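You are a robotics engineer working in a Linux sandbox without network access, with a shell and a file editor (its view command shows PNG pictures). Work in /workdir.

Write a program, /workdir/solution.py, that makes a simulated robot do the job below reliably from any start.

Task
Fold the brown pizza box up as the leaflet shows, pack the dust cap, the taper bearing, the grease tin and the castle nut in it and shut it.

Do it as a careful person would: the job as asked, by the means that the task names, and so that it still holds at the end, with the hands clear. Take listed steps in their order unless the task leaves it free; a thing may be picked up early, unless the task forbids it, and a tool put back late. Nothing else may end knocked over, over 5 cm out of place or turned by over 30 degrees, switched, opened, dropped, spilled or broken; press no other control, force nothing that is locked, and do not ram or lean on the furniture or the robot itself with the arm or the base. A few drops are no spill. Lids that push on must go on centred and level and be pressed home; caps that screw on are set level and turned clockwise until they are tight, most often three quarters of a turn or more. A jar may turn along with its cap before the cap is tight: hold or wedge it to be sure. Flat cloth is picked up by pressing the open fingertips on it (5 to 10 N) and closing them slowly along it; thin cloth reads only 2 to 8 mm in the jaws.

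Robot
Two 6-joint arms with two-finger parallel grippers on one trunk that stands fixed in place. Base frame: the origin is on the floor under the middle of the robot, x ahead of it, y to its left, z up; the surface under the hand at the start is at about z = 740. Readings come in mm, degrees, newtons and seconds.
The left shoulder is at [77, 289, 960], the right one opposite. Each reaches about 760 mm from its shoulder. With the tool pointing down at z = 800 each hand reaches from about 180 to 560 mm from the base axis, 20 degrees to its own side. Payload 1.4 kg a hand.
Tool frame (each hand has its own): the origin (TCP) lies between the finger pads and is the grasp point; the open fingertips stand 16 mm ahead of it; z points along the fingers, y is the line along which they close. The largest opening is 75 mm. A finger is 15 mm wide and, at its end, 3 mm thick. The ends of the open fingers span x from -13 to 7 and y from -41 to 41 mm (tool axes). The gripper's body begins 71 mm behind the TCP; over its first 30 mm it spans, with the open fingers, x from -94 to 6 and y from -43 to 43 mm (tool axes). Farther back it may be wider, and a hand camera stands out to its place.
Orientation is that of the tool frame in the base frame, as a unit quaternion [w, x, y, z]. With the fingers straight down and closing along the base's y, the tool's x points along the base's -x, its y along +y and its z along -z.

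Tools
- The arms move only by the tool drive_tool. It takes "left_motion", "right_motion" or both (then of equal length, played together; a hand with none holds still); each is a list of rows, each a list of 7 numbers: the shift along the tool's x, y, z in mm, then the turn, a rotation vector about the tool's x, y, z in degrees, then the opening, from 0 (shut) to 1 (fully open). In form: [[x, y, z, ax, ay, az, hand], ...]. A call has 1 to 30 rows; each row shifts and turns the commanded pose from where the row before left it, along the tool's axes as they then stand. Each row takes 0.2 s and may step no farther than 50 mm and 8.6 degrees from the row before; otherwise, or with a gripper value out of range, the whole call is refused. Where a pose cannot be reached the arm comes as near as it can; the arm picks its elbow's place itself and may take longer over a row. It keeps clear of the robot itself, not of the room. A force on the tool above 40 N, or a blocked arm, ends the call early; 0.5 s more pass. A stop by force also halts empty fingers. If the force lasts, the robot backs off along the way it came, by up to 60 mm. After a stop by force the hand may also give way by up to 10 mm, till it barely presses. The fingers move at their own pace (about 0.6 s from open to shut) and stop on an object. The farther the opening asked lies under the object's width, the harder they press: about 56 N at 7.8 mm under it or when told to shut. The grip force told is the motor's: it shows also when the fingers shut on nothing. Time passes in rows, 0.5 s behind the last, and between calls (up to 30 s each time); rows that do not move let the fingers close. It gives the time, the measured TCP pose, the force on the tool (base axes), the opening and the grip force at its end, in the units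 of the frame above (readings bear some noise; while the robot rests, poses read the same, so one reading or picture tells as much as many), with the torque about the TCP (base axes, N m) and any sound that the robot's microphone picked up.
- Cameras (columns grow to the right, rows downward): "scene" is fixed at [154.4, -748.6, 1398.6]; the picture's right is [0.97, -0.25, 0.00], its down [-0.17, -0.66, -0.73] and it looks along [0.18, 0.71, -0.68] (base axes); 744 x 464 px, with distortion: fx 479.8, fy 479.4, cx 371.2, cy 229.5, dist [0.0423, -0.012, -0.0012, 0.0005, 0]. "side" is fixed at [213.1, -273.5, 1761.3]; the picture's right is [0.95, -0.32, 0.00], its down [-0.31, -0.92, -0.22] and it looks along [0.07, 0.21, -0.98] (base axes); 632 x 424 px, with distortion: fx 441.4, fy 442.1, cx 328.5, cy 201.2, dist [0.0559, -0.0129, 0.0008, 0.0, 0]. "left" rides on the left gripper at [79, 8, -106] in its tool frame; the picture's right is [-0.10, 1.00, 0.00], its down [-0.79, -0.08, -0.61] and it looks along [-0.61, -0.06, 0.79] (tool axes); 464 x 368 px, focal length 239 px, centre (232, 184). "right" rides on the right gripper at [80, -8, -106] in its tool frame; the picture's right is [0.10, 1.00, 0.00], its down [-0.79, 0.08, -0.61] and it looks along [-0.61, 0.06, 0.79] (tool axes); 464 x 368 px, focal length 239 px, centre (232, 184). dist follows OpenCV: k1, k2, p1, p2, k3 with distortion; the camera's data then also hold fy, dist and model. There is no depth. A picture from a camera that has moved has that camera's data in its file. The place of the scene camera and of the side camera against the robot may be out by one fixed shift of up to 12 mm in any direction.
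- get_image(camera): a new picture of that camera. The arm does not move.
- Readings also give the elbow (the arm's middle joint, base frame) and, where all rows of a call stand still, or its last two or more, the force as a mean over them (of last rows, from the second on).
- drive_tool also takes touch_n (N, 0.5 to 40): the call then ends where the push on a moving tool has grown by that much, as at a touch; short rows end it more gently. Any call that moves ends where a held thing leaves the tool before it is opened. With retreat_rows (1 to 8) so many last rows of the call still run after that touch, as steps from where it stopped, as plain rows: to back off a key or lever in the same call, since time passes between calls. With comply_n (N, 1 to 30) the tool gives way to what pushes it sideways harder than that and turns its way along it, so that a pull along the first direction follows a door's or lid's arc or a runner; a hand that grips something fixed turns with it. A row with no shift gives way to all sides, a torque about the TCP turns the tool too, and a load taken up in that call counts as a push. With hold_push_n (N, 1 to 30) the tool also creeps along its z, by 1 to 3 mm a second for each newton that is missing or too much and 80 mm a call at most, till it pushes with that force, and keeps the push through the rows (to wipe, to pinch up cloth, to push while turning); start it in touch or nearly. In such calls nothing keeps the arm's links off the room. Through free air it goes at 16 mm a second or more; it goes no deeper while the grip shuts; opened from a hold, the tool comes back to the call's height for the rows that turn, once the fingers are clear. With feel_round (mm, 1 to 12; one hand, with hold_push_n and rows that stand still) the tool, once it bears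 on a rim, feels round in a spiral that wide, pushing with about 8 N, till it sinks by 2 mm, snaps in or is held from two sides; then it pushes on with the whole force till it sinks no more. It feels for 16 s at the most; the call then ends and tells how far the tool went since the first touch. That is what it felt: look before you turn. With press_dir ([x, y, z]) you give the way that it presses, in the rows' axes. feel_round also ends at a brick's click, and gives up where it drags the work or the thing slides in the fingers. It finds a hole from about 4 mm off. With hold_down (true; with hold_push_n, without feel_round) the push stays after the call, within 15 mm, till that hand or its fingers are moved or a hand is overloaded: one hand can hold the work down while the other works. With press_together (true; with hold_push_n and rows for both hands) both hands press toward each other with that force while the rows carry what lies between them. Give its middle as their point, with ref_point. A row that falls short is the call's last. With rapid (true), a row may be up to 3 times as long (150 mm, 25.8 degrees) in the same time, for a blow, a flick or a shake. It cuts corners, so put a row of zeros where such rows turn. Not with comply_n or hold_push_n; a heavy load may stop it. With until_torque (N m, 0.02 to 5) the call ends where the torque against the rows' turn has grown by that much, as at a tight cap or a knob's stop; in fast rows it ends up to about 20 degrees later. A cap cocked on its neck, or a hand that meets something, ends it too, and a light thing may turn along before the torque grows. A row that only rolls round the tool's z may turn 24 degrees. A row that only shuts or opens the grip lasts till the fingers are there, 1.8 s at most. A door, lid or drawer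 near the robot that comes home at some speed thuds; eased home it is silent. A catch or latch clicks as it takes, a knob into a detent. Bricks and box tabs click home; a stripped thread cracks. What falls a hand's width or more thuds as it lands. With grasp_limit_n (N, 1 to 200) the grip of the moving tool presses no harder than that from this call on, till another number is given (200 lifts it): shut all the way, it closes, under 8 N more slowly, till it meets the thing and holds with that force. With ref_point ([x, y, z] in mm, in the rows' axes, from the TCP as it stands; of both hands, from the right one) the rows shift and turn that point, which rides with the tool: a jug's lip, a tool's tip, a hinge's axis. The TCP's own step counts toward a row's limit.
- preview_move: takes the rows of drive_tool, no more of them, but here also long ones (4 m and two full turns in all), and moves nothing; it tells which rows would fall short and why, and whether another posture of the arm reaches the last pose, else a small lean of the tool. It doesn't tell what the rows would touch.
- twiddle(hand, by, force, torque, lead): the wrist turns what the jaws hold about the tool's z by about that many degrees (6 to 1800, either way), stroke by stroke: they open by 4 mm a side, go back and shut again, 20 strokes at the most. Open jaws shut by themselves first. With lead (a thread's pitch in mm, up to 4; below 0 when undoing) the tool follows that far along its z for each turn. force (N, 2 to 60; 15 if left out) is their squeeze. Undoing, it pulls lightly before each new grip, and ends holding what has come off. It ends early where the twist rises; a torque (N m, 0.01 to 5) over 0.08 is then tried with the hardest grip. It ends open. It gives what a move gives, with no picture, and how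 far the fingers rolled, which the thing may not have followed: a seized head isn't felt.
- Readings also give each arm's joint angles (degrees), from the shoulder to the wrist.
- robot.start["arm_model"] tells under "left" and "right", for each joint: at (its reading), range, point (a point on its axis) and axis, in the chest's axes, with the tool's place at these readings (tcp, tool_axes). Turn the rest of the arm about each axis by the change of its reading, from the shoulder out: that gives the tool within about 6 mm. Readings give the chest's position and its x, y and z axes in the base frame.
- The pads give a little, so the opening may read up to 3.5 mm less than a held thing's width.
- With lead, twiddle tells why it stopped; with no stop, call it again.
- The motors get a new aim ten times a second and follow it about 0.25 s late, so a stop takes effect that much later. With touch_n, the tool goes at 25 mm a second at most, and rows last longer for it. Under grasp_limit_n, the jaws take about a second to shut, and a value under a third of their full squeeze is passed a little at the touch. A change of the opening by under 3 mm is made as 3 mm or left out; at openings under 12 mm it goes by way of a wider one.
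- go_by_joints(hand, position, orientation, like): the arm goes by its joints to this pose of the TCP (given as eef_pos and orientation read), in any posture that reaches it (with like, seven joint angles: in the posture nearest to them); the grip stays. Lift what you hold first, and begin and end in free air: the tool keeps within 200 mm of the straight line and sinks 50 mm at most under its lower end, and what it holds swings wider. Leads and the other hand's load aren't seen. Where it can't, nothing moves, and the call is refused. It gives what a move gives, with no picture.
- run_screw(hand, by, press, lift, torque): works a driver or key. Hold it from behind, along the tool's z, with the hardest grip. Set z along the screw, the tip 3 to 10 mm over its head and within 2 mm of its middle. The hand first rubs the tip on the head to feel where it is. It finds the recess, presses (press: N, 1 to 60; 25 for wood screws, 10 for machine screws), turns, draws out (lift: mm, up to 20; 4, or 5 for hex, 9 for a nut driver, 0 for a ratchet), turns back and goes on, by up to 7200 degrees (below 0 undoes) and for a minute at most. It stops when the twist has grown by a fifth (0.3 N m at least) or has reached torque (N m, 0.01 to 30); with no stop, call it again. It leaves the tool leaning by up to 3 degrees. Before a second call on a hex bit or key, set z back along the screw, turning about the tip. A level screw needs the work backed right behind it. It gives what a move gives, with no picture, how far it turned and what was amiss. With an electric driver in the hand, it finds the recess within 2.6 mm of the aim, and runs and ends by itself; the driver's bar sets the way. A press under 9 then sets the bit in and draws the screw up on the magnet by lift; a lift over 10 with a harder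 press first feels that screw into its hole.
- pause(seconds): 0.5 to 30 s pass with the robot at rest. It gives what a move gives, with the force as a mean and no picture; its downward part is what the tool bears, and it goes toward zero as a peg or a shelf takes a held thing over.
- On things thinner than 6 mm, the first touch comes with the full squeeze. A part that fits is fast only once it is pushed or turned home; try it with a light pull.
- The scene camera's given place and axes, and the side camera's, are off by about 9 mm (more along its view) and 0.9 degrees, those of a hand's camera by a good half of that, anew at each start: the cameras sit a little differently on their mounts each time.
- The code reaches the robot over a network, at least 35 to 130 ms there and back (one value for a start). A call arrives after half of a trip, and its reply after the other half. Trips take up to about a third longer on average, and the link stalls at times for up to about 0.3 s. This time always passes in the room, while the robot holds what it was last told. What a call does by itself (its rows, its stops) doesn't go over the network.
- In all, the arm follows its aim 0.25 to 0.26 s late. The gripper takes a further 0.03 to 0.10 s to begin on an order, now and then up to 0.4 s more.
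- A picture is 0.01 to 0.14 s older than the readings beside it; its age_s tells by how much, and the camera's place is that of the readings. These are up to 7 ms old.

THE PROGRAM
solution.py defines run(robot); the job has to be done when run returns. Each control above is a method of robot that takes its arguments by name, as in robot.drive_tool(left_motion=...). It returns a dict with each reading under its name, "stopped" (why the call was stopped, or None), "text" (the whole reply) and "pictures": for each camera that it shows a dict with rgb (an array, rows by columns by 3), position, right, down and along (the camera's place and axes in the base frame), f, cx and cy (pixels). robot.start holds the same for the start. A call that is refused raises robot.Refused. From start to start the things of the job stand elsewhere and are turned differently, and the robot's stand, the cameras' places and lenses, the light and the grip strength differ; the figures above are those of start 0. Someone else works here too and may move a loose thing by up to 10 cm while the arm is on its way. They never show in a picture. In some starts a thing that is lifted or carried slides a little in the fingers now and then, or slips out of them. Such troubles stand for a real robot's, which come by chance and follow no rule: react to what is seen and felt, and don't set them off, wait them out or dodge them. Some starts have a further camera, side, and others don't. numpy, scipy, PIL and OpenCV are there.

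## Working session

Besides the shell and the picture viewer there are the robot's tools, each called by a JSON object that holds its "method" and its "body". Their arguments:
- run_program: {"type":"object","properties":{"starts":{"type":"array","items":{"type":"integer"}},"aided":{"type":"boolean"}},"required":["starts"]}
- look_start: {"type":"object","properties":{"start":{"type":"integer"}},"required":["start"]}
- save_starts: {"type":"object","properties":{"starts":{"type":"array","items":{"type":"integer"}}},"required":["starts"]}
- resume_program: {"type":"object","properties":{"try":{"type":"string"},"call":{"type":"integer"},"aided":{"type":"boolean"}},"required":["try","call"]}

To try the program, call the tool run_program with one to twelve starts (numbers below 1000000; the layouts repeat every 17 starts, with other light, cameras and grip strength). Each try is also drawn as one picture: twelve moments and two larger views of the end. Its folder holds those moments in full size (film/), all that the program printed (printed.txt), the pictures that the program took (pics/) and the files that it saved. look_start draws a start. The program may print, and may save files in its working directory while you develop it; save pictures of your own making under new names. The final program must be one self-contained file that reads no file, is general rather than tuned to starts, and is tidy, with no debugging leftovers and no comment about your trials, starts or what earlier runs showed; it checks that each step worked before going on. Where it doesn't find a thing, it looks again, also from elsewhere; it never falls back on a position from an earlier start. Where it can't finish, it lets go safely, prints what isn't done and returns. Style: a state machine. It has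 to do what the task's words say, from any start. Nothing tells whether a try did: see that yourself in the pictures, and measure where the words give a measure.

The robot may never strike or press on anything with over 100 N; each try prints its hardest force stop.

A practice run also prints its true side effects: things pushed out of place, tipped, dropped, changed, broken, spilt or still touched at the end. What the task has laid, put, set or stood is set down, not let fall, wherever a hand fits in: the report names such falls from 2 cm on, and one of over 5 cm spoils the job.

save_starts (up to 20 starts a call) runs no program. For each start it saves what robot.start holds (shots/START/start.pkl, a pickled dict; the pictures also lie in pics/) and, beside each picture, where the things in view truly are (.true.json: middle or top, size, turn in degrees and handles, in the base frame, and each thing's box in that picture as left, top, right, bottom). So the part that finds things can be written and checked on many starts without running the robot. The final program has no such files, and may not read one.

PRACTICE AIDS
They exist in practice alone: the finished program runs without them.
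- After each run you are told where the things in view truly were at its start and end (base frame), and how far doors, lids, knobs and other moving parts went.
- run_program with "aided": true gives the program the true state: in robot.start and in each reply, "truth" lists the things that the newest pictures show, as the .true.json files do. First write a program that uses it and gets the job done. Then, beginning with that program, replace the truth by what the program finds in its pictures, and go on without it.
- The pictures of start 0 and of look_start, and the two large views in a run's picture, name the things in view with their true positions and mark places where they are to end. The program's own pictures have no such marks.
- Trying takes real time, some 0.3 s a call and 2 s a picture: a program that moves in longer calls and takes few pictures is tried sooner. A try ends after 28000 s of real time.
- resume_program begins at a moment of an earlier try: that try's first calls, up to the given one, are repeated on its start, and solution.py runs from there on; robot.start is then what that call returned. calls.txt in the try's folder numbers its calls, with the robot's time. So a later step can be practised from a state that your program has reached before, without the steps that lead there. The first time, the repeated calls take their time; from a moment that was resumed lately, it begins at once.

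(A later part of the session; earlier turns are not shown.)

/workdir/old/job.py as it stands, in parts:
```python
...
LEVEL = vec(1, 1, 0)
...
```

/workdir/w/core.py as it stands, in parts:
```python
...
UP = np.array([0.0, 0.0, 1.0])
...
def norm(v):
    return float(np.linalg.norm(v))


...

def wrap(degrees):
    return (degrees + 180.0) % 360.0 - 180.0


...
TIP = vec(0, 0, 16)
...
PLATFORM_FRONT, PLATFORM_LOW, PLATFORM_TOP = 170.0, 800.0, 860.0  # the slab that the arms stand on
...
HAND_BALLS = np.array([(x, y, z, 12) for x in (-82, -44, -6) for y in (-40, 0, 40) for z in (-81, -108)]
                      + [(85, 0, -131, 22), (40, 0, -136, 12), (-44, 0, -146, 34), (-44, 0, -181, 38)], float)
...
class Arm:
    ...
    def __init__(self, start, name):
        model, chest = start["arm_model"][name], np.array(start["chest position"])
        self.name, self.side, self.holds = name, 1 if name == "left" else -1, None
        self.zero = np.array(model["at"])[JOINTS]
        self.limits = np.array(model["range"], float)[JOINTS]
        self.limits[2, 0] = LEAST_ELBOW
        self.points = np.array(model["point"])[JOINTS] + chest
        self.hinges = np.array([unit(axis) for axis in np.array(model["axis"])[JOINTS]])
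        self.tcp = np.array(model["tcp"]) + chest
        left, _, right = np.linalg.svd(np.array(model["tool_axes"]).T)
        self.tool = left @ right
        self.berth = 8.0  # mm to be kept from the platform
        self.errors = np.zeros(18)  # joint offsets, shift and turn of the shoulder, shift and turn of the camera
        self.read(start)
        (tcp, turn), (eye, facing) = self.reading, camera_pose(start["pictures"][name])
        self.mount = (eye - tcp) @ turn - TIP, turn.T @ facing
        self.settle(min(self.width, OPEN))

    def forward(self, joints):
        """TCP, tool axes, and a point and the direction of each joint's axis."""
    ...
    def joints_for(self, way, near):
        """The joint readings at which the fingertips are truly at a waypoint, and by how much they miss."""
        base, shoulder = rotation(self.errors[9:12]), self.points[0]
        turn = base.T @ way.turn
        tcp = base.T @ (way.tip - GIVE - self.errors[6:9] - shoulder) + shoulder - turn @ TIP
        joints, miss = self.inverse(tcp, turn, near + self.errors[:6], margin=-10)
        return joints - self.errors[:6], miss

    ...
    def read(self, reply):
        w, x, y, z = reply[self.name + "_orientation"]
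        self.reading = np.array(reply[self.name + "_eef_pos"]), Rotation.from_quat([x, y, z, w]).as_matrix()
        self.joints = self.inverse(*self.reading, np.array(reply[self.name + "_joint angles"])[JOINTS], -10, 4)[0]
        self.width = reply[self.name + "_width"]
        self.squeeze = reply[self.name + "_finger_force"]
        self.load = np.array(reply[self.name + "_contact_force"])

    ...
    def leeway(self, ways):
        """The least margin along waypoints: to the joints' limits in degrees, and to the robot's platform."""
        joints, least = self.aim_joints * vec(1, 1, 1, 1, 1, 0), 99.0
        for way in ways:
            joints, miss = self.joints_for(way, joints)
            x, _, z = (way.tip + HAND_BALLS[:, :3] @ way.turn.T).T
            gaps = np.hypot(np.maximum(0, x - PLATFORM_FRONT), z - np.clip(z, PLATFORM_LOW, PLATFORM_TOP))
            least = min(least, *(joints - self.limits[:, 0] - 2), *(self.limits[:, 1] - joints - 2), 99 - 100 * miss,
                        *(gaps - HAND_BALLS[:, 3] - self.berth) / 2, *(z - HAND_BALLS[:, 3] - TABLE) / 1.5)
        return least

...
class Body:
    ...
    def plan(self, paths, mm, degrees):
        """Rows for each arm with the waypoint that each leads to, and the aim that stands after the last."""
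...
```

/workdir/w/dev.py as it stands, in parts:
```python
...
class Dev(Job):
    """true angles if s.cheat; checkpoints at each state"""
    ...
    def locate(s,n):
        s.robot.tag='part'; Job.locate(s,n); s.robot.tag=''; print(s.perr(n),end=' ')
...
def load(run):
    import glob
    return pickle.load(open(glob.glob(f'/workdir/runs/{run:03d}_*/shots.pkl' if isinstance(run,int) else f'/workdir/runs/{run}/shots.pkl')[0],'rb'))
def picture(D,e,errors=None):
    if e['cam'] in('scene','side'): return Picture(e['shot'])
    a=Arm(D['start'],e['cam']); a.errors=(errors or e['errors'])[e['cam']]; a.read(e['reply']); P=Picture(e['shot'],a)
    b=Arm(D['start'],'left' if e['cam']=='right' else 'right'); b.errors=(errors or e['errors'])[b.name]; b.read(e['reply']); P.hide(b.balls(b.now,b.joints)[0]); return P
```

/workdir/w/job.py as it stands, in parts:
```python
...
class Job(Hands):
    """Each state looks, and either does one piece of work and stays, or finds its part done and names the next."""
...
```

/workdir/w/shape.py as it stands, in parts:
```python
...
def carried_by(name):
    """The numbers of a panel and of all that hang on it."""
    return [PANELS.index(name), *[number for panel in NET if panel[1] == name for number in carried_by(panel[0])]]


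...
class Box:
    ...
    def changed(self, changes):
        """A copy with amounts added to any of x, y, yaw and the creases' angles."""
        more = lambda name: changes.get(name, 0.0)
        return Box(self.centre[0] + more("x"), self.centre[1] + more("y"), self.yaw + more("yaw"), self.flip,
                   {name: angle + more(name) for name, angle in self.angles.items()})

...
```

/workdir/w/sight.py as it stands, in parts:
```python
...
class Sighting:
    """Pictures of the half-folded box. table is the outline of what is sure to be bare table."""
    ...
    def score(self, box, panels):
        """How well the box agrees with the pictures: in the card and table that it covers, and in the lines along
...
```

{"method": "run_program", "body": {"starts": [17,19,20,28], "aided": true}}

```text
start 17: the program ran to its end; ended at 1523 s after 666 calls; force stops 0; side effects: none; picture: runs/073_start17/film.png
truly, at the start (base frame, mm): brown pizza box middle [449.0, -31.0, 741.0], turned 13.0 degrees; dust cap middle [270.0, -410.0, 749.0], turned 45.0 degrees; brown pizza box inside top [449.0, -29.0, 743.0], turned 13.0 degrees; taper bearing middle [244.0, -315.0, 749.0], turned 17.0 degrees; grease tin middle [298.0, 372.0, 749.0], turned -105.0 degrees; castle nut middle [219.0, 212.0, 749.0], turned -19.0 degrees; brown pizza box left front ear middle [369.0, -168.0, 741.0], turned to -0.0 degrees (shut 90.0, open 0.0); brown pizza box left back ear middle [316.0, 55.0, 741.0], turned to 0.0 degrees (shut 90.0, open 0.0); brown pizza box left lid wing middle [300.0, 167.0, 741.0], turned to 0.0 degrees (shut 90.0, open 0.0); brown pizza box left side middle [343.0, -56.0, 741.0], turned to 0.0 degrees (shut 90.0, open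 0.0); brown pizza box back wall middle [423.0, 81.0, 741.0], turned to -0.0 degrees (shut 90.0, open 0.0); brown pizza box lid middle [397.0, 187.0, 741.0], turned to 0.0 degrees (shut 90.0, open 0.0); brown pizza box front wall middle [476.0, -143.0, 741.0], turned to -0.0 degrees (shut 90.0, open 0.0); brown pizza box wall top middle [482.0, -171.0, 741.0], turned to -0.0 degrees (shut 90.0, open 0.0); brown pizza box inner wall middle [489.0, -199.0, 741.0], turned to 0.0 degrees (shut 90.0, open 0.0); brown pizza box lid flap middle [373.0, 289.0, 741.0], turned to 0.0 degrees (shut 90.0, open 0.0)
truly, at the end (base frame, mm): brown pizza box middle [400.0, -62.0, 741.0], turned -3.0 degrees; dust cap middle [435.0, -100.0, 752.0], turned -122.0 degrees; brown pizza box inside top [400.0, -61.0, 743.0], turned -3.0 degrees; taper bearing middle [367.0, -96.0, 752.0], turned 53.0 degrees; grease tin middle [434.0, -29.0, 753.0], turned 76.0 degrees; castle nut middle [367.0, -25.0, 752.0], turned -48.0 degrees; brown pizza box wall top middle [396.0, -148.0, 793.0], turned to 88.1 degrees (shut 90.0, open 0.0); brown pizza box left front ear middle [341.0, -146.0, 767.0], turned to 89.6 degrees (shut 90.0, open 0.0); brown pizza box front wall middle [396.0, -152.0, 767.0], turned to 89.4 degrees (shut 90.0, open 0.0); brown pizza box inner wall middle [396.0, -144.0, 768.0], turned to 91.1 degrees (shut 90.0, open 0.0); brown pizza box lid flap middle [396.0, -140.0, 772.0], turned to 87.3 degrees (shut 90.0, open 0.0); brown pizza box right front ear middle [450.0, -151.0, 767.0], turned to 89.6 degrees (shut 90.0, open 0.0); brown pizza box left side middle [316.0, -59.0, 767.0], turned to 90.4 degrees (shut 90.0, open 0.0); brown pizza box left lid wing middle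 [322.0, -55.0, 773.0], turned to 93.5 degrees (shut 90.0, open 0.0); brown pizza box lid middle [400.0, -55.0, 793.0], turned to 92.4 degrees (shut 90.0, open 0.0); brown pizza box left back ear middle [348.0, 26.0, 767.0], turned to 89.5 degrees (shut 90.0, open 0.0)
truly, parts that move: brown pizza box left front ear turns from 90 (shut) to 0 (open) degrees: -0 at the start, -71.2 to 152.2 on the way, 89.6 at the end; brown pizza box left back ear turns from 90 (shut) to 0 (open) degrees: 0 at the start, -71.2 to 152 on the way, 89.5 at the end; brown pizza box left lid wing turns from 90 (shut) to 0 (open) degrees: 0 at the start, 0 to 158.3 on the way, 93.5 at the end; brown pizza box left side turns from 90 (shut) to 0 (open) degrees: 0 at the start, 0 to 158.7 on the way, 90.4 at the end; brown pizza box back wall turns from 90 (shut) to 0 (open) degrees: -0 at the start, -2.2 to 90.5 on the way, 87.4 at the end; brown pizza box lid turns from 90 (shut) to 0 (open) degrees: 0 at the start, -0.9 to 92.4 on the way, 92.4 at the end; brown pizza box front wall turns from 90 (shut) to 0 (open) degrees: -0 at the start, -0 to 90.6 on the way, 89.4 at the end; brown pizza box wall top turns from 90 (shut) to 0 (open) degrees: -0 at the start, -0 to 98.5 on the way, 88.1 at the end

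#0 finding t0 cal20 edge 158 foot 618 cap-2,6 bea-3,5 tin4,1 nut-0,1 
#75 clearing t133 nut2,4 pick-25(4 w34 F-1) tin5,1 pick0(1 w53 F4) bea-4,4 pick-25(3 w48 F2) 
#118 placing t200 [128 437 -33 13] bear(11 w0 F9) bear(11 w0 F9) drag[ -8.  -3. -11.](3 w0 F12) drag[ -1.  -2. -11.](3 w0 F9) [148 389 -55 4] cal40 
#191 sides t347 bear(22 w74 F12) bear(29 w74 F21) closed13(11 w64 F18) rolled10(12 w61 F22) [208 N9] bear(24 w70 F18) bear(29 w70 F23) [245 N92 nf-38 nb-38] bear(22 w0 F18) [265 F16] bear(24 w70 F14) bear(31 w70 F23) [301 F93 ff-40 fb-40] 
#301 ears t562 bear(18 w70 F15) [329 N90 nf88+4 F91 ff88+3] bear(18 w70 F19) [363 N90 nf88+4 nb88 F91 fb87] 
#363 front_wall t772 bear(18 w0 F18) [384 W15 T1-11 I-0+11] bear(22 w30 F19) [413 W51 T54+12 I41-12] bear(22 w30 F22) >heard: click, click 
#431 back_wall t956 [441 379 -57 2] >the right forearm leant on something, up to 4 N [462 B34 L27] 
#462 wings t1032 [477 B34 L27 fw91] [492 B34-2 L28+3 nw91-21] 
!wings: the flap is not in the jaws [506 B30 L24+2 nw79] [517 398 -62 27] [531 B28 L27+2 nw94] 
#531 flap t1222 [540 389 -59 -2] [554 L24 fl61] 
#555 packing t1281 cap-4,2 pick0(-1 w50 F3) bea-4,2 pick0(-1 w48 F1) tin4,3 pick0(-1 w53 F3) nut4,2 pick0(-1 w34 F0) 
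#616 shutting t1399 [626 390 -59 -2] [652 B88 L90 fl89+26] pressed(52 w50 F1) [666 B88 L92 fl87+28 nb90-5] 
end #666 t1523 cpu125

start 19: the program ran to its end; ended at 162 s after 87 calls; force stops 0; side effects: none; picture: runs/073_start19/film.png
truly, at the start (base frame, mm): brown pizza box middle [309.0, 12.0, 741.0], turned 7.0 degrees; dust cap middle [199.0, -262.0, 749.0], turned -176.0 degrees; brown pizza box inside top [309.0, 13.0, 743.0], turned 7.0 degrees; taper bearing middle [291.0, -305.0, 749.0], turned -65.0 degrees; grease tin middle [279.0, 434.0, 749.0], turned 55.0 degrees; castle nut middle [410.0, 352.0, 749.0], turned 17.0 degrees; brown pizza box front wall middle [322.0, -102.0, 741.0], turned to -0.0 degrees (shut 90.0, open 0.0); brown pizza box wall top middle [326.0, -131.0, 741.0], turned to -0.0 degrees (shut 90.0, open 0.0); brown pizza box inner wall middle [329.0, -159.0, 741.0], turned to -0.0 degrees (shut 90.0, open 0.0); brown pizza box left front ear middle [214.0, -115.0, 741.0], turned to -0.0 degrees (shut 90.0, open 0.0); brown pizza box right front ear middle [431.0, -90.0, 741.0], turned to -0.0 degrees (shut 90.0, open 0.0); brown pizza box back wall middle [295.0, 126.0, 741.0], turned to -0.0 degrees (shut 90.0, open 0.0); brown pizza box left side middle [200.0, -1.0, 741.0], turned to 0.0 degrees (shut 90.0, open 0.0); brown pizza box right side middle [418.0, 25.0, 741.0], turned to 0.0 degrees (shut 90.0, open 0.0); brown pizza box lid middle [283.0, 234.0, 741.0], turned to 0.0 degrees (shut 90.0, open 0.0); brown pizza box right back ear middle [404.0, 138.0, 741.0], turned to 0.0 degrees (shut 90.0, open 0.0)
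truly, at the end (base frame, mm): brown pizza box middle [309.0, 12.0, 741.0], turned 7.0 degrees; dust cap middle [199.0, -262.0, 749.0], turned -176.0 degrees; brown pizza box inside top [309.0, 13.0, 743.0], turned 7.0 degrees; taper bearing middle [291.0, -305.0, 749.0], turned -65.0 degrees; grease tin middle [279.0, 434.0, 749.0], turned 55.0 degrees; castle nut middle [410.0, 352.0, 749.0], turned 17.0 degrees; brown pizza box lid flap middle [270.0, 339.0, 741.0], turned to 0.0 degrees (shut 90.0, open 0.0); brown pizza box lid middle [283.0, 234.0, 741.0], turned to 0.0 degrees (shut 90.0, open 0.0); brown pizza box right lid wing middle [381.0, 249.0, 741.0], turned to 0.0 degrees (shut 90.0, open 0.0); brown pizza box left lid wing middle [184.0, 226.0, 741.0], turned to 0.0 degrees (shut 90.0, open 0.0); brown pizza box inner wall middle [329.0, -159.0, 741.0], turned to -0.0 degrees (shut 90.0, open 0.0); brown pizza box wall top middle [326.0, -131.0, 741.0], turned to -0.0 degrees (shut 90.0, open 0.0); brown pizza box back wall middle [295.0, 126.0, 741.0], turned to -0.0 degrees (shut 90.0, open 0.0); brown pizza box left front ear middle [214.0, -115.0, 741.0], turned to -0.0 degrees (shut 90.0, open 0.0); brown pizza box front wall middle [322.0, -102.0, 741.0], turned to -0.0 degrees (shut 90.0, open 0.0); brown pizza box right back ear middle [404.0, 138.0, 741.0], turned to 0.0 degrees (shut 90.0, open 0.0)
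truly, parts that move: brown pizza box front wall turns from 90 (shut) to 0 (open) degrees: -0 at the start, -0 to -0 on the way, -0 at the end; brown pizza box wall top turns from 90 (shut) to 0 (open) degrees: -0 at the start, -0 to -0 on the way, -0 at the end; brown pizza box inner wall turns from 90 (shut) to 0 (open) degrees: -0 at the start, -0 to -0 on the way, -0 at the end; brown pizza box left front ear turns from 90 (shut) to 0 (open) degrees: -0 at the start, -0 to -0 on the way, -0 at the end; brown pizza box right front ear turns from 90 (shut) to 0 (open) degrees: -0 at the start, -0 to -0 on the way, -0 at the end; brown pizza box back wall turns from 90 (shut) to 0 (open) degrees: -0 at the start, -0 to -0 on the way, -0 at the end; brown pizza box left side turns from 90 (shut) to 0 (open) degrees: 0 at the start, 0 to 0 on the way, 0 at the end; brown pizza box right side turns from 90 (shut) to 0 (open) degrees: 0 at the start, 0 to 0 on the way, 0 at the end

#0 finding t0 cal20 edge 170 foot 564 cap-5,3 bea0,3 tin-1,0 nut-1,0 
#75 clearing t136 
!clearing: right hand out of reach, approached as far as the arm can: row 6 (row 6: the arm would meet the robot's body; short by 6.0 mm and 0.0 degrees) 
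!clearing: right hand out of reach, approached as far as the arm can: row 4 (row 4: the arm would meet the robot's body; short by 9.0 mm and 0.0 degrees) 
!clearing: right hand out of reach, approached as far as the arm can: row 4 (row 4: the arm would meet the robot's body; short by 3.0 mm and 0.0 degrees) 
!clearing: right hand out of reach, approached as far as the arm can: row 4 (row 4: the arm would meet the robot's body; short by 4.0 mm and 0.0 degrees) 
!clearing: right hand out of reach, approached as far as the arm can: row 4 (row 4: the arm would meet the robot's body; short by 6.0 mm and 0.0 degrees) 
!Not done: clear a place for folding, bring the blank within reach, fold the sides up, fold the ears in, roll the front wall over, fold the back wall up, fold the wings in 
end #87 t162 cpu11

start 20: the program ran to its end; ended at 1545 s after 673 calls; force stops 0; side effects: none; picture: runs/073_start20/film.png
truly, at the start (base frame, mm): brown pizza box middle [530.0, -97.0, 741.0], turned 21.0 degrees; dust cap middle [521.0, -421.0, 749.0], turned -79.0 degrees; brown pizza box inside top [530.0, -95.0, 743.0], turned 21.0 degrees; taper bearing middle [678.0, -329.0, 749.0], turned 164.0 degrees; grease tin middle [432.0, 371.0, 749.0], turned -6.0 degrees; castle nut middle [602.0, 299.0, 749.0], turned 162.0 degrees; brown pizza box lid flap middle [412.0, 210.0, 741.0], turned to 0.0 degrees (shut 90.0, open 0.0); brown pizza box left front ear middle [470.0, -243.0, 741.0], turned to -0.0 degrees (shut 90.0, open 0.0); brown pizza box left lid wing middle [356.0, 80.0, 741.0], turned to 0.0 degrees (shut 90.0, open 0.0); brown pizza box lid middle [450.0, 113.0, 741.0], turned to 0.0 degrees (shut 90.0, open 0.0); brown pizza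 box left side middle [428.0, -136.0, 741.0], turned to 0.0 degrees (shut 90.0, open 0.0)
truly, at the end (base frame, mm): brown pizza box middle [397.0, -70.0, 741.0], turned -2.0 degrees; dust cap middle [429.0, -105.0, 752.0], turned 25.0 degrees; brown pizza box inside top [397.0, -68.0, 743.0], turned -2.0 degrees; taper bearing middle [366.0, -101.0, 752.0], turned -160.0 degrees; grease tin middle [427.0, -41.0, 753.0], turned -149.0 degrees; castle nut middle [363.0, -40.0, 752.0], turned 100.0 degrees; brown pizza box wall top middle [394.0, -156.0, 793.0], turned to 90.3 degrees (shut 90.0, open 0.0); brown pizza box left front ear middle [340.0, -154.0, 767.0], turned to 89.6 degrees (shut 90.0, open 0.0); brown pizza box front wall middle [394.0, -159.0, 767.0], turned to 89.4 degrees (shut 90.0, open 0.0); brown pizza box lid flap middle [395.0, -147.0, 772.0], turned to 87.5 degrees (shut 90.0, open 0.0); brown pizza box inner wall middle [395.0, -152.0, 767.0], turned to 88.9 degrees (shut 90.0, open 0.0); brown pizza box right front ear middle [449.0, -157.0, 767.0], turned to 89.6 degrees (shut 90.0, open 0.0); brown pizza box left lid wing middle [318.0, -63.0, 773.0], turned to 90.7 degrees (shut 90.0, open 0.0); brown pizza box left side middle [314.0, -67.0, 767.0], turned to 90.3 degrees (shut 90.0, open 0.0); brown pizza box lid middle [398.0, -62.0, 793.0], turned to 92.2 degrees (shut 90.0, open 0.0); brown pizza box left back ear middle [345.0, 18.0, 767.0], turned to 89.5 degrees (shut 90.0, open 0.0)
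truly, parts that move: brown pizza box lid flap turns from 90 (shut) to 0 (open) degrees: 0 at the start, -19.4 to 115.6 on the way, 87.5 at the end; brown pizza box left front ear turns from 90 (shut) to 0 (open) degrees: -0 at the start, -70.9 to 152.6 on the way, 89.6 at the end; brown pizza box left lid wing turns from 90 (shut) to 0 (open) degrees: 0 at the start, -0.6 to 157 on the way, 90.7 at the end; brown pizza box lid turns from 90 (shut) to 0 (open) degrees: 0 at the start, -1 to 92.2 on the way, 92.2 at the end; brown pizza box left side turns from 90 (shut) to 0 (open) degrees: 0 at the start, 0 to 158.6 on the way, 90.3 at the end; brown pizza box right lid wing turns from 90 (shut) to 0 (open) degrees: 0 at the start, 0 to 157.4 on the way, 91.1 at the end; brown pizza box left back ear turns from 90 (shut) to 0 (open) degrees: 0 at the start, -70.8 to 153.4 on the way, 89.5 at the end; brown pizza box back wall turns from 90 (shut) to 0 (open) degrees: -0 at the start, -2.2 to 90.5 on the way, 87.3 at the end

#0 finding t0 cal20 edge 302 foot 750 cap1,3 bea-3,1 tin2,-2 nut-1,-0 
#75 clearing t130 nut-1,-1 pick28(3 w30 F2) tin2,0 pick0(0 w54 F2) bea-4,3 pick40(6 w48 F2) 
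#118 placing t202 [129 520 -95 21] bear(11 w0 F8) bear(11 w0 F9) drag[ -8.  -1. -11.](3 w0 F14) drag[ -7.   5. -11.](2 w0 F10) [150 408 -68 7] bear(11 w0 F9) bear(11 w0 F5) bear(16 w0 F10) drag[ -6.   1. -11.](3 w0 F9) drag[ -2.   3. -16.](3 w0 F15) [171 392 -65 3] bear(11 w0 F6) bear(15 w0 F10) bear(11 w0 F7) bear(14 w0 F10) drag[ -8.   3. -15.](1 w0 F14) drag[ -2.   2. -14.](1 w0 F15) [194 383 -62 1] cal34 
#237 sides t443 bear(22 w74 F15) bear(28 w74 F20) closed16(14 w66 F20) rolled11(15 w64 F23) [254 N10+3] bear(24 w70 F20) bear(27 w70 F23) [290 N92 nf-38-2 nb-38] bear(22 w0 F21) [311 F18] bear(24 w70 F18) bear(29 w70 F22) [347 F94 ff-41 fb-41] 
#347 ears t666 bear(18 w70 F18) [375 N91 nf82+3 F90 ff87] bear(18 w70 F14) bear(21 w70 F17) [410 N88 nb89 F91 fb88] 
#410 front_wall t883 bear(18 w0 F17) [430 W15] bear(22 w30 F19) [459 W52 T54+13 I47-17] bear(22 w30 F20) >heard: click, click 
#477 back_wall t1065 [487 372 -67 0] [508 B34 L27] 
#508 wings t1144 [523 B35 L24 fw92-2] [538 B31 L26 nw91] 
#538 flap t1238 [547 386 -63 -1] [561 L25 fl61] 
#562 packing t1299 cap1,-1 pick0(0 w51 F2) bea-3,2 pick0(-0 w48 F2) tin3,1 pick0(-1 w54 F2) nut2,1 pick0(-2 w30 F2) 
#623 shutting t1418 [633 386 -61 -2] [659 e3,1,-0.2 B87 L90 fl89+29] pressed(54 w50 F1) [673 e3,1,-0.0 B87 L92 fl88+30] 
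end #673 t1545 cpu118

start 28: the program ran to its end; ended at 1570 s after 683 calls; force stops 0; side effects: none; picture: runs/073_start28/film.png
truly, at the start (base frame, mm): brown pizza box middle [508.0, -46.0, 741.0], turned -167.0 degrees; dust cap middle [365.0, -376.0, 749.0], turned 57.0 degrees; brown pizza box inside top [508.0, -48.0, 743.0], turned -167.0 degrees; taper bearing middle [600.0, -443.0, 749.0], turned -81.0 degrees; grease tin middle [396.0, 357.0, 749.0], turned -97.0 degrees; castle nut middle [314.0, 253.0, 749.0], turned -46.0 degrees; brown pizza box right back ear middle [427.0, -182.0, 741.0], turned to 0.0 degrees (shut 90.0, open 0.0); brown pizza box right side middle [401.0, -71.0, 741.0], turned to 0.0 degrees (shut 90.0, open 0.0); brown pizza box right lid wing middle [462.0, -290.0, 741.0], turned to 0.0 degrees (shut 90.0, open 0.0); brown pizza box back wall middle [533.0, -158.0, 741.0], turned to -0.0 degrees (shut 90.0, open 0.0); brown pizza box right front ear middle [375.0, 42.0, 741.0], turned to -0.0 degrees (shut 90.0, open 0.0); brown pizza box lid middle [558.0, -265.0, 741.0], turned to 0.0 degrees (shut 90.0, open 0.0); brown pizza box front wall middle [482.0, 66.0, 741.0], turned to -0.0 degrees (shut 90.0, open 0.0); brown pizza box wall top middle [476.0, 94.0, 741.0], turned to -0.0 degrees (shut 90.0, open 0.0); brown pizza box inner wall middle [469.0, 122.0, 741.0], turned to 0.0 degrees (shut 90.0, open 0.0); brown pizza box left back ear middle [640.0, -133.0, 741.0], turned to 0.0 degrees (shut 90.0, open 0.0)
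truly, at the end (base frame, mm): brown pizza box middle [380.0, 69.0, 741.0], turned -177.0 degrees; dust cap middle [406.0, 39.0, 752.0], turned -172.0 degrees; brown pizza box inside top [380.0, 67.0, 743.0], turned -177.0 degrees; taper bearing middle [344.0, 35.0, 752.0], turned -18.0 degrees; grease tin middle [411.0, 108.0, 753.0], turned 134.0 degrees; castle nut middle [344.0, 103.0, 752.0], turned -65.0 degrees; brown pizza box wall top middle [376.0, 155.0, 793.0], turned to 90.5 degrees (shut 90.0, open 0.0); brown pizza box right front ear middle [321.0, 152.0, 767.0], turned to 89.6 degrees (shut 90.0, open 0.0); brown pizza box front wall middle [375.0, 158.0, 767.0], turned to 89.4 degrees (shut 90.0, open 0.0); brown pizza box inner wall middle [376.0, 151.0, 767.0], turned to 88.7 degrees (shut 90.0, open 0.0); brown pizza box lid flap middle [376.0, 146.0, 770.0], turned to 86.8 degrees (shut 90.0, open 0.0); brown pizza box left front ear middle [430.0, 157.0, 767.0], turned to 89.6 degrees (shut 90.0, open 0.0); brown pizza box right side middle [295.0, 65.0, 767.0], turned to 89.6 degrees (shut 90.0, open 0.0); brown pizza box right lid wing middle [301.0, 61.0, 772.0], turned to 90.7 degrees (shut 90.0, open 0.0); brown pizza box lid middle [380.0, 62.0, 792.0], turned to 92.9 degrees (shut 90.0, open 0.0); brown pizza box left lid wing middle [459.0, 68.0, 772.0], turned to 91.1 degrees (shut 90.0, open 0.0)
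truly, parts that move: brown pizza box right back ear turns from 90 (shut) to 0 (open) degrees: 0 at the start, -71 to 153.1 on the way, 89.4 at the end; brown pizza box right side turns from 90 (shut) to 0 (open) degrees: 0 at the start, 0 to 158.6 on the way, 89.6 at the end; brown pizza box right lid wing turns from 90 (shut) to 0 (open) degrees: 0 at the start, 0 to 157.8 on the way, 90.7 at the end; brown pizza box back wall turns from 90 (shut) to 0 (open) degrees: -0 at the start, -2.3 to 90.5 on the way, 87.5 at the end; brown pizza box right front ear turns from 90 (shut) to 0 (open) degrees: -0 at the start, -71 to 152.1 on the way, 89.6 at the end; brown pizza box lid turns from 90 (shut) to 0 (open) degrees: 0 at the start, -0.9 to 92.9 on the way, 92.9 at the end; brown pizza box front wall turns from 90 (shut) to 0 (open) degrees: -0 at the start, -0 to 90.6 on the way, 89.4 at the end; brown pizza box wall top turns from 90 (shut) to 0 (open) degrees: -0 at the start, -0.1 to 98.3 on the way, 90.5 at the end

#0 finding t0 cal20 edge 266 foot 582 cap-0,-2 bea-0,-2 tin2,0 nut-3,-1 
#75 clearing t133 cap-1,1 pick0(-0 w51 F1) bea1,0 pick28(4 w48 F2) nut-1,0 pick0(1 w0 F1) 
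!clearing: the castle nut is not in the jaws nut-1,-1 pick0(-0 w33 F5) tin2,-0 pick0(1 w54 F4) 
#143 placing t244 [153 513 -52 12] bear(11 w0 F11) bear(11 w0 F12) drag[-15.   9. -11.](2 w0 F20) drag[ -7.   2. -11.](3 w0 F15) [177 397 43 1] bear(11 w0 F10) bear(11 w0 F13) drag[ -9.   5. -11.](4 w0 F17) drag[ -6.   5. -11.](1 w0 F14) [199 384 54 -1] cal39 
#242 sides t444 bear(22 w73 F19) closed9(19 w70 F20) rolled9(20 w67 F21) [258 N10] bear(24 w70 F23) [294 N93 nf-39 nb-39] bear(22 w0 F22) [314 F11] bear(11 w0 F13) bear(11 w0 F10) drag[ -9.   8. -11.](3 w0 F17) drag[  3.   5. -11.](3 w0 F8) [338 381 53 -2] bear(24 w70 F18) bear(29 w70 F22) [375 F94 ff-41 fb-41] 
#375 ears t717 bear(18 w70 F14) bear(21 w70 F18) [411 N89 nf88 F90 ff87+2] bear(18 w70 F18) [446 N90 nb89 F90 fb85] 
#446 front_wall t964 bear(18 w0 F20) [467 W11 T1+6 I0-6] bear(22 w30 F17) bear(26 w30 F20) >heard: click, click 
#487 back_wall t1080 [497 371 53 -1] [518 B40 L17] 
#518 wings t1159 [533 B41 L15 fw92-3] [548 B35 L16+2 nw92] 
#548 flap t1255 [557 389 61 1] [571 B8-4 L16+4 fl62-3] 
#572 packing t1316 cap-2,0 pick0(2 w50 F2) bea-3,3 pick0(2 w48 F1) tin1,-3 pick0(1 w54 F2) nut-1,-1 pick0(0 w29 F4) 
#633 shutting t1440 [643 388 60 2 B9-5] [669 B87 L90 fl89+25 fb89-4] pressed(52 w50 F2) [683 B88 L93 fl87+28 fb90-5] 
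end #683 t1570 cpu113
```

View /workdir/runs/073_start28/film.png

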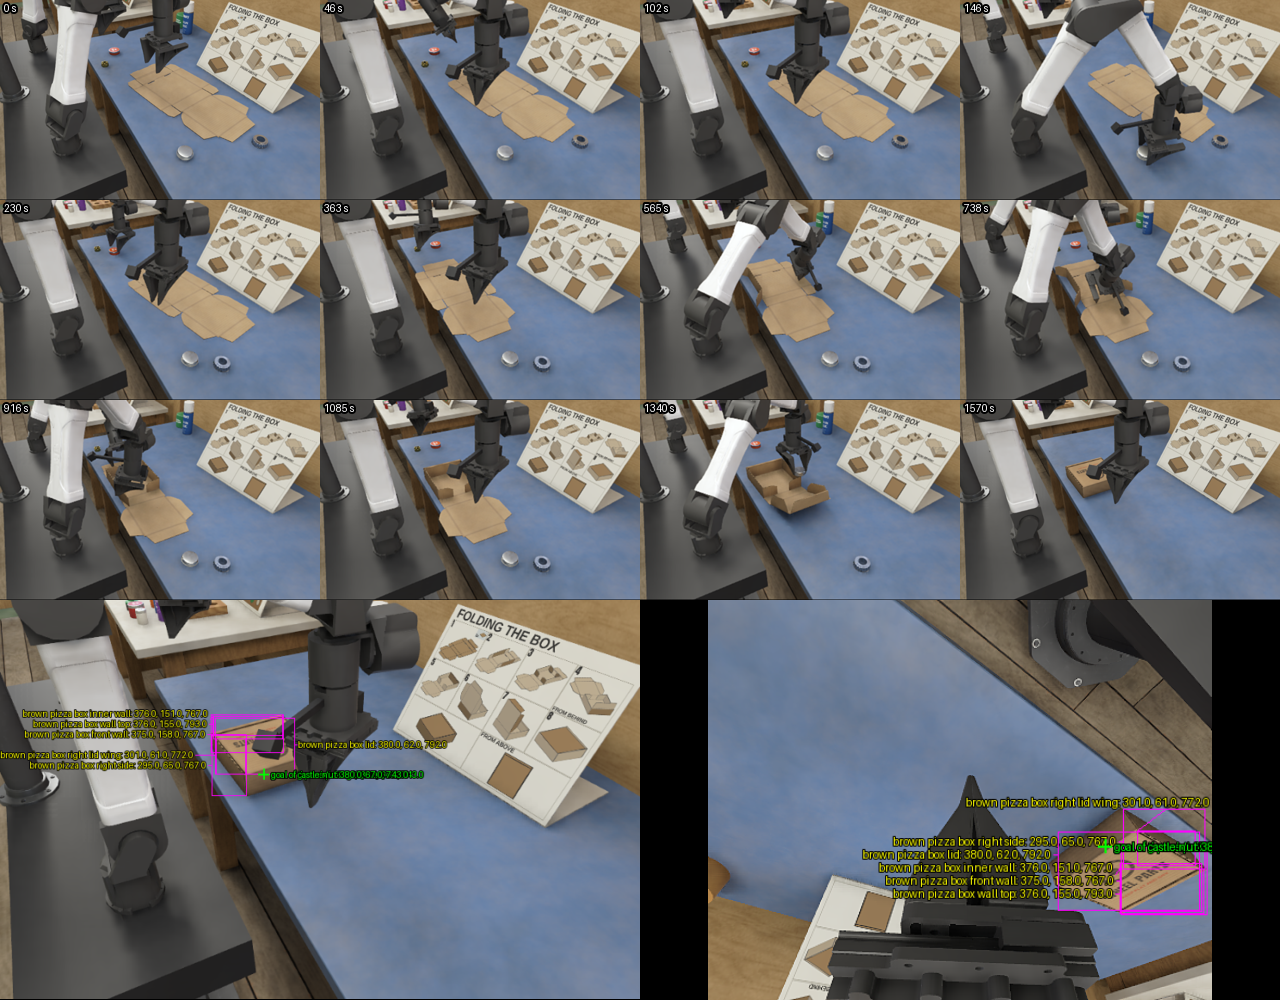

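```bash
cd /workdir; tail -22 runs/073_start19/calls.txt | cut -c1-260; ls runs/073_start19 runs/073_start19/film; grep -n "robot's body" runs/072_start19/printed.txt | cut -c1-400
```

```text
66 123.5 s get_image
67 126.6 s drive_tool
68 126.8 s get_image
69 128.8 s drive_tool
70 128.9 s get_image
71 131.0 s drive_tool
72 131.1 s get_image
73 133.8 s drive_tool
74 133.9 s get_image
75 136.0 s drive_tool
76 139.9 s drive_tool
77 142.6 s drive_tool
78 143.8 s drive_tool
79 145.3 s drive_tool
80 147.9 s drive_tool
81 149.4 s drive_tool
82 152.1 s drive_tool
83 153.5 s drive_tool
84 156.2 s drive_tool
85 157.7 s drive_tool
86 160.3 s drive_tool
87 162.2 s drive_tool
runs/073_start19:
calls.txt
film
film.png
pics
printed.txt
shots.pkl
solution.py

runs/073_start19/film:
00_0s.png
01_5s.png
02_19s.png
03_41s.png
04_54s.png
05_66s.png
06_79s.png
07_95s.png
08_111s.png
09_134s.png
10_152s.png
11_162s.png
4:!clearing: right hand out of reach, approached as far as the arm can: row 6 (row 6: the arm would meet the robot's body; short by 6.0 mm and 0.0 degrees) cap1,1 bea-2,2 
```

```bash
cd /workdir; export OMP_NUM_THREADS=1 OPENBLAS_NUM_THREADS=1; cat > /tmp/q.py <<'E'
import sys; sys.path.insert(0,'/workdir/w')
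from dev import *
D=load('073_start19'); print(sorted(D['points']))
def segd(p,a,b):
    t=np.clip((p-a)@(b-a)/norm(b-a)**2,0,1); return np.linalg.norm(p-a-t[:,None]*(b-a),axis=1)
for n in (75,77,79,81):
    if n not in D['points']: continue
    j=Dev.__new__(Dev); keep,first,K,w=pickle.loads(D['points'][n]); j.__dict__.update(keep)
    arm=j.body.arms[1]
    if n==75: print(arm.points, arm.hinges.round(2), j.parts)
    print(n,'berth',arm.berth,'aim',arm.aim.tip,arm.aim_joints)
    def mv(paths,mm=30,degrees=7,**k):
        rows,state=j.body.plan(paths,mm,degrees)
        for a,p in paths.items():
            q=a.aim_joints
            for w in p:
                q=a.joints_for(w,q)[0]; tcp,turn,pts,_=a.forward(q); B=tcp+(TIP+HAND_BALLS[:,:3])@turn.T
                col=segd(B,pts[0]*LEVEL+860*UP,pts[0]*LEVEL+1000*UP)-HAND_BALLS[:,3]; up=segd(B,pts[1],pts[2])-HAND_BALLS[:,3]
                print('  ',w.tip,w.turn[:,2].round(2),q,'col %.0f up %.0f'%(col.min(),up.min()),HAND_BALLS[col.argmin()],'lee %.0f'%a.leeway([w]))
        raise SystemExit
    j.body.move=mv
    try: Job.locate(j,'dust cap')
    except SystemExit: pass
E
python3 /tmp/q.py
```

```text
[0, 75, 77, 80, 82, 84]
[[  59.9 -300.   919.2]
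 [  76.6 -288.9  960.1]
 [ 152.4 -238.8 1208. ]
 [ 362.4 -100.  1192.7]
 [ 395.8  -77.9 1119. ]
 [ 362.9  -99.4 1083.4]] [[ 0.   0.   1. ]
 [-0.6  0.8  0. ]
 [-0.6  0.8  0. ]
 [-0.6  0.8  0. ]
 [-0.8 -0.6 -0. ]
 [ 0.   0.  -1. ]] {'grease tin': array([282.6, 427.8, 740. ]), 'dust cap': array([ 186.6, -264.6,  740. ]), 'taper bearing': array([ 283.3, -308.2,  740. ]), 'castle nut': array([412.5, 343.2, 740. ])}
75 berth 8.0 aim [ 290. -340.  940.] [ -4.7  -1.3 110.   68.7  87.7 -28.7]
   [ 290. -340.  940.] [-0.  0. -1.] [ -4.7  -1.3 110.   68.7  87.7 -28.7] col 161 up 131 [  85.    0. -131.   22.] lee 17
   [ 273.  -317.5  930.7] [-0.  0. -1.] [ -0.2  -4.5 115.2  67.   87.7 -22. ] col 133 up 109 [  85.    0. -131.   22.] lee 19
   [ 254.2 -297.7  920.6] [-0. -0. -1.] [  4.2  -7.7 120.5  65.2  87.6 -15.4] col 107 up 88 [  85.    0. -131.   22.] lee 21
   [ 234.1 -280.7  909.7] [-0. -0. -1.] [  8.7 -10.9 125.7  63.5  87.5  -8.7] col 82 up 67 [  85.    0. -131.   22.] lee 22
   [ 213.  -266.7  898. ] [-0. -0. -1.] [ 13.2 -14.1 131.   61.8  87.4  -2.1] col 59 up 49 [  85.    0. -131.   22.] lee 24
   [ 191.3 -255.7  885.7] [-0. -0. -1.] [ 17.6 -17.3 136.3  60.   87.4   4.6] col 41 up 34 [  85.    0. -131.   22.] lee 26
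   [ 191.3 -255.7  885.7] [-0. -0. -1.] [ 17.6 -17.3 136.3  60.   87.4   4.6] col 41 up 34 [  85.    0. -131.   22.] lee 26
   [ 191.3 -255.7  885.7] [-0. -0. -1.] [ 17.6 -17.3 136.3  60.   87.4   4.6] col 41 up 34 [  85.    0. -131.   22.] lee 26
77 berth 14.0 aim [ 196.5 -258.   953.9] [ 16.6 -18.4 121.3  76.3  87.3   3.1]
   [289.1 338.9 970.8] [-0. -0. -1.] [ -5.4   1.5 101.2  79.8  90.4 -31.9] col 186 up 134 [  85.    0. -131.   22.] lee 6
   [290.  339.5 955.4] [-0. -0. -1.] [ -5.4   1.7 104.5  76.3  90.4 -32.1] col 180 up 135 [  85.    0. -131.   22.] lee 10
   [290. 340. 940.] [-0. -0. -1.] [ -5.5   1.9 107.8  72.7  90.5 -32.4] col 174 up 136 [  85.    0. -131.   22.] lee 13
```

```bash
cd /workdir; export OMP_NUM_THREADS=1 OPENBLAS_NUM_THREADS=1; cat > /tmp/e.py <<'E'
p='/workdir/w/core.py'; t=open(p).read()
t=t.replace('''def wrap(degrees):''','''def apart(points, a, b):
    """How far points lie from the stretch between a and b."""
    shares = np.clip((points - a) @ (b - a) / norm(b - a) ** 2, 0, 1)
    return np.linalg.norm(points - a - shares[:, None] * (b - a), axis=1)


def wrap(degrees):''')
t=t.replace('''        """The least margin along waypoints: to the joints' limits in degrees, and to the robot's platform."""''','''        """The least margin along waypoints: to the joints' limits in degrees, to the platform and to the upper arm."""''')
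t=t.replace('''            least = min(least, *(joints - self.limits[:, 0] - 2)''','''            tcp, turn, points, _ = self.forward(joints)
            hand, foot = tcp + (TIP + HAND_BALLS[:, :3]) @ turn.T, points[0] * LEVEL + PLATFORM_TOP * UP
            gaps = np.min([gaps, apart(hand, foot, points[1]) - 50, apart(hand, points[1], points[2]) - 46], 0)
            least = min(least, *(joints - self.limits[:, 0] - 2)''')
t=t.replace("# mm to be kept from the platform","# mm to be kept from the robot's own body")
open(p,'w').write(t)
E
python3 /tmp/e.py; cat /tmp/m.py; cat w/test_look.py
```

```text
import sys; sys.path.insert(0,'/workdir/w')
from dev import *
D=load(sys.argv[1] if '_' in sys.argv[1] else int(sys.argv[1])); rows=[]
for L in D['looks']:
    if str(L['n']) not in sys.argv[2:]: continue
    S=[e for e in D['shots'] if e['n']<=L['n']][-L['count']:]; ims=[]
    for e in S: ims.append(cv2.resize(e['shot']['rgb'][:250,40:424,::-1],None,fx=.8,fy=.8,interpolation=cv2.INTER_AREA))
    rows.append(np.hstack((ims+[ims[0]*0]*4)[:4])); print(L['n'],np.round(L['result'][:3]),true_box(L['K'],L['wall']).centre if '' in L['K'] else '')
cv2.imwrite('/workdir/w/o.png',np.vstack(rows))
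"""offline test of measure on recorded looks: test_look.py RUN [mode] [n...]"""
import sys; sys.path.insert(0,'/workdir/w')
from dev import *
D=load(sys.argv[1] if '_' in sys.argv[1] else int(sys.argv[1])); mode=sys.argv[2] if len(sys.argv)>2 else ''; keep=pickle.loads(list(D['points'].values())[-1])[0]
foot=keep['wall'][:,0].min(); table=np.array([(keep['edge'],-620,TABLE),(foot,-620,TABLE),(foot,620,TABLE),(keep['edge'],620,TABLE)]); table=np.vstack([np.linspace(a,b,20) for a,b in zip(table,np.roll(table,-1,0))])
prev=None; rows=[]
for L in D['looks']:
    T=true_box(L['K'],L['wall']); before=prev; prev=T
    if sys.argv[3:] and str(L['n']) not in sys.argv[3:]: continue
    S=[e for e in D['shots'] if e['n']<=L['n']][-L['count']:]
    if 'v' in mode: S=[S[int(c)] for c in mode if c.isdigit() and int(c)<len(S)]
    P=[picture(D,e) for e in S]; box=Box(*L['prior'])
    d=L['doubts']; d=d if isinstance(d,dict) else {n:before.angles[n] for n in d}; table=L.get('table',table)
    if 'p' in mode and before: d,_={n:box.angles[n] for n in d},box.angles.update(d)
    t=time.time(); G=Sighting(P,table); B=G.measure(box,d,L.get('locked',())); share=G.share(B); R=Box(*L['result'])
    print(L['n'],f'{share:.2f} {time.time()-t:.0f}s',(B.centre-R.centre)[:2].round(),round(B.yaw-R.yaw,1),*[f'{SHORT[n]}{T.angles[n]:.0f}{B.angles[n]-T.angles[n]:+.0f}' for n in T.angles if n in L['doubts'] or abs(B.angles[n]-T.angles[n])>2.5])
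    ims=[]
    for e,p in zip(S,P):
        im=cv2.resize(e['shot']['rgb'][...,::-1],None,fx=2,fy=2)
        for pts,c in((B.outline(p.eye)[2],(0,255,0)),(B.cut_edges(p.eye,range(15))[2],(0,0,255))):
            for q in p.project(pts): cv2.circle(im,tuple((q*2+.5).round().astype(int)),1,c,-1)
        im[cv2.resize(p.open,None,fx=2,fy=2)<.5]//=2; ims.append(im[:520,80:848])
    rows.append(cv2.resize(np.hstack((ims+[ims[0]*0]*4)[:4]),None,fx=.6,fy=.6,interpolation=cv2.INTER_AREA))
cv2.imwrite('/workdir/w/o.png',np.vstack(rows[-4:]))
```

```bash
cd /workdir; export OMP_NUM_THREADS=1 OPENBLAS_NUM_THREADS=1; python3 w/test_look.py 073_start17 x 492 531; python3 - <<'E'
import cv2
im=cv2.imread('/workdir/w/o.png'); h=im.shape[0]//2; w=im.shape[1]//2
import numpy as np
cv2.imwrite('/workdir/w/o.png',np.vstack([im[:h,:w],im[:h,w:]]))
E
```

```text
492 0.96 5s [ 0. -0.] 0.0 B34-2 L28+3 fl0-3 nw91-21
531 0.93 5s [ 0. -0.] -0.0 B28-2 L27+2 fl-0-3 nw94+0Traceback (most recent call last):
  File "<stdin>", line 4, in <module>
    return _nx.concatenate(arrs, 0, dtype=dtype, casting=casting)
           ~~~~~~~~~~~~~~~^^^^^^^^^^^^^^^^^^^^^^^^^^^^^^^^^^^^^^^
ValueError: all the input array dimensions except for the concatenation axis must match exactly, but along dimension 1, the array at index 0 has size 921 and the array at index 1 has size 922
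```

View /workdir/w/o.png

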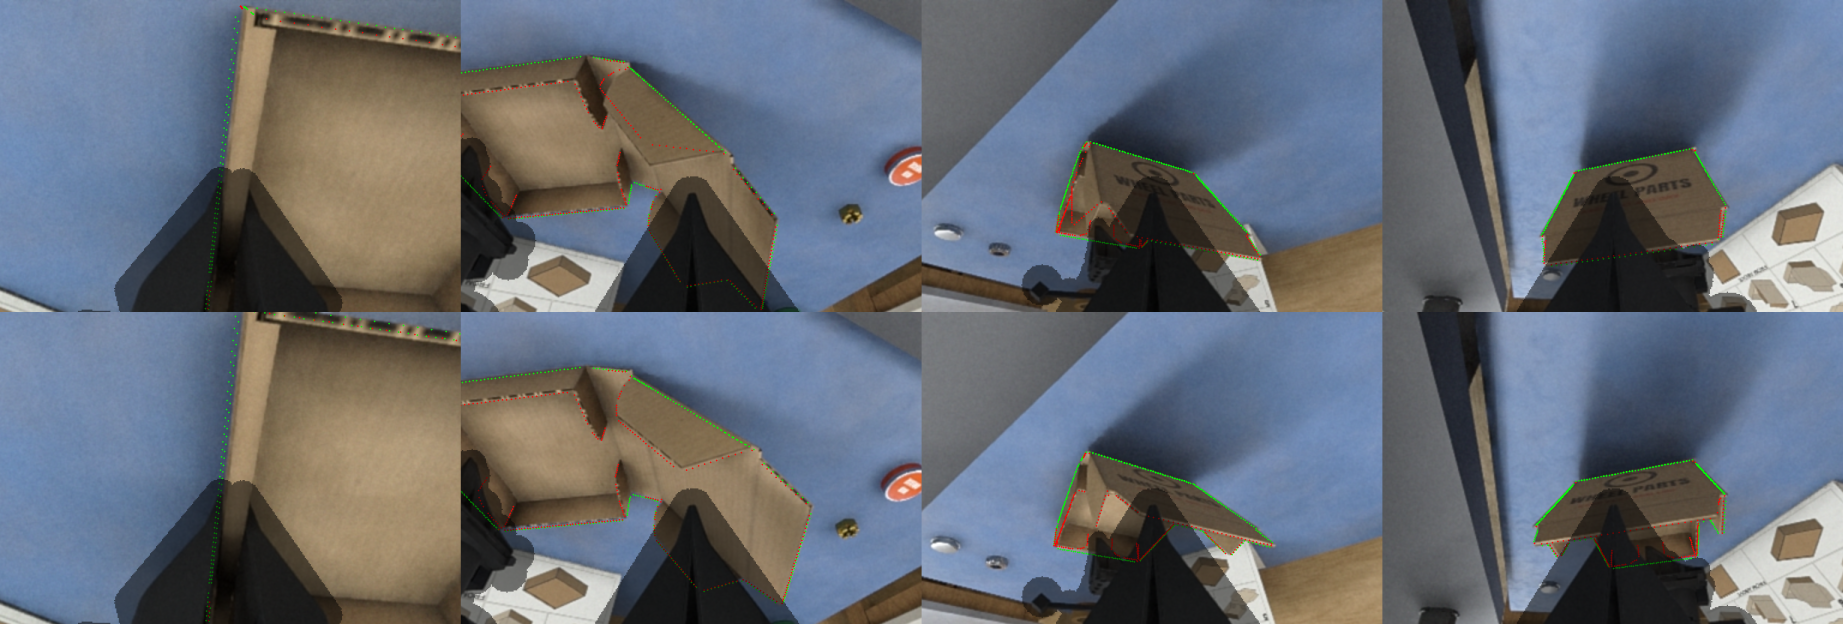

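```bash
cd /workdir; export OMP_NUM_THREADS=1 OPENBLAS_NUM_THREADS=1; cat > /tmp/s.py <<'E'
import sys; sys.path.insert(0,'/workdir/w')
from dev import *
for run,ns in (('073_start17',(477,492,531)),('073_start20',(523,538)),('073_start28',(533,548))):
  D=load(run)
  for L in D['looks']:
    if L['n'] not in ns: continue
    S=[e for e in D['shots'] if e['n']<=L['n']][-L['count']:]; P=[picture(D,e) for e in S]; G=Sighting(P,L['table']); R=Box(*L['result'])
    for name in [n for n in L['doubts'] if 'wing' in n]:
        sc=np.array([G.score(R.changed({name:a-R.angles[name]}),carried_by(name)) for a in range(40,116,5)]); print(run,L['n'],name,(sc-sc.max()).round().astype(int))
print(list(range(40,116,5)))
E
python3 /tmp/s.py
```

```text
073_start17 477 far wing [-76 -59 -48 -33 -22 -10 -16 -12  -8  -3   0  -1  -2  -3  -3  -4]
073_start17 492 near wing [-55 -35 -28 -21 -13  -9  -6  -8  -9  -1   0  -8 -12 -14 -14 -14]
073_start17 531 near wing [-47 -32 -41 -32 -29 -28 -30 -28 -24 -15   0  -5 -13 -19 -21 -23]
073_start20 523 far wing [-74 -62 -50 -39 -26 -27 -24 -20 -14  -6   0  -2 -10 -14 -17 -15]
073_start20 538 near wing [-29 -36 -31 -23 -18 -16 -22 -19 -14   0  -6 -16 -21 -23 -23 -23]
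073_start28 533 far wing [-70 -60 -50 -43 -34 -27 -29 -24 -17  -8   0  -5 -14 -21 -25 -24]
073_start28 548 near wing [-30 -33 -35 -29 -25 -25 -24 -22 -19  -7   0 -11 -18 -20 -23 -23]
[40, 45, 50, 55, 60, 65, 70, 75, 80, 85, 90, 95, 100, 105, 110, 115]
```

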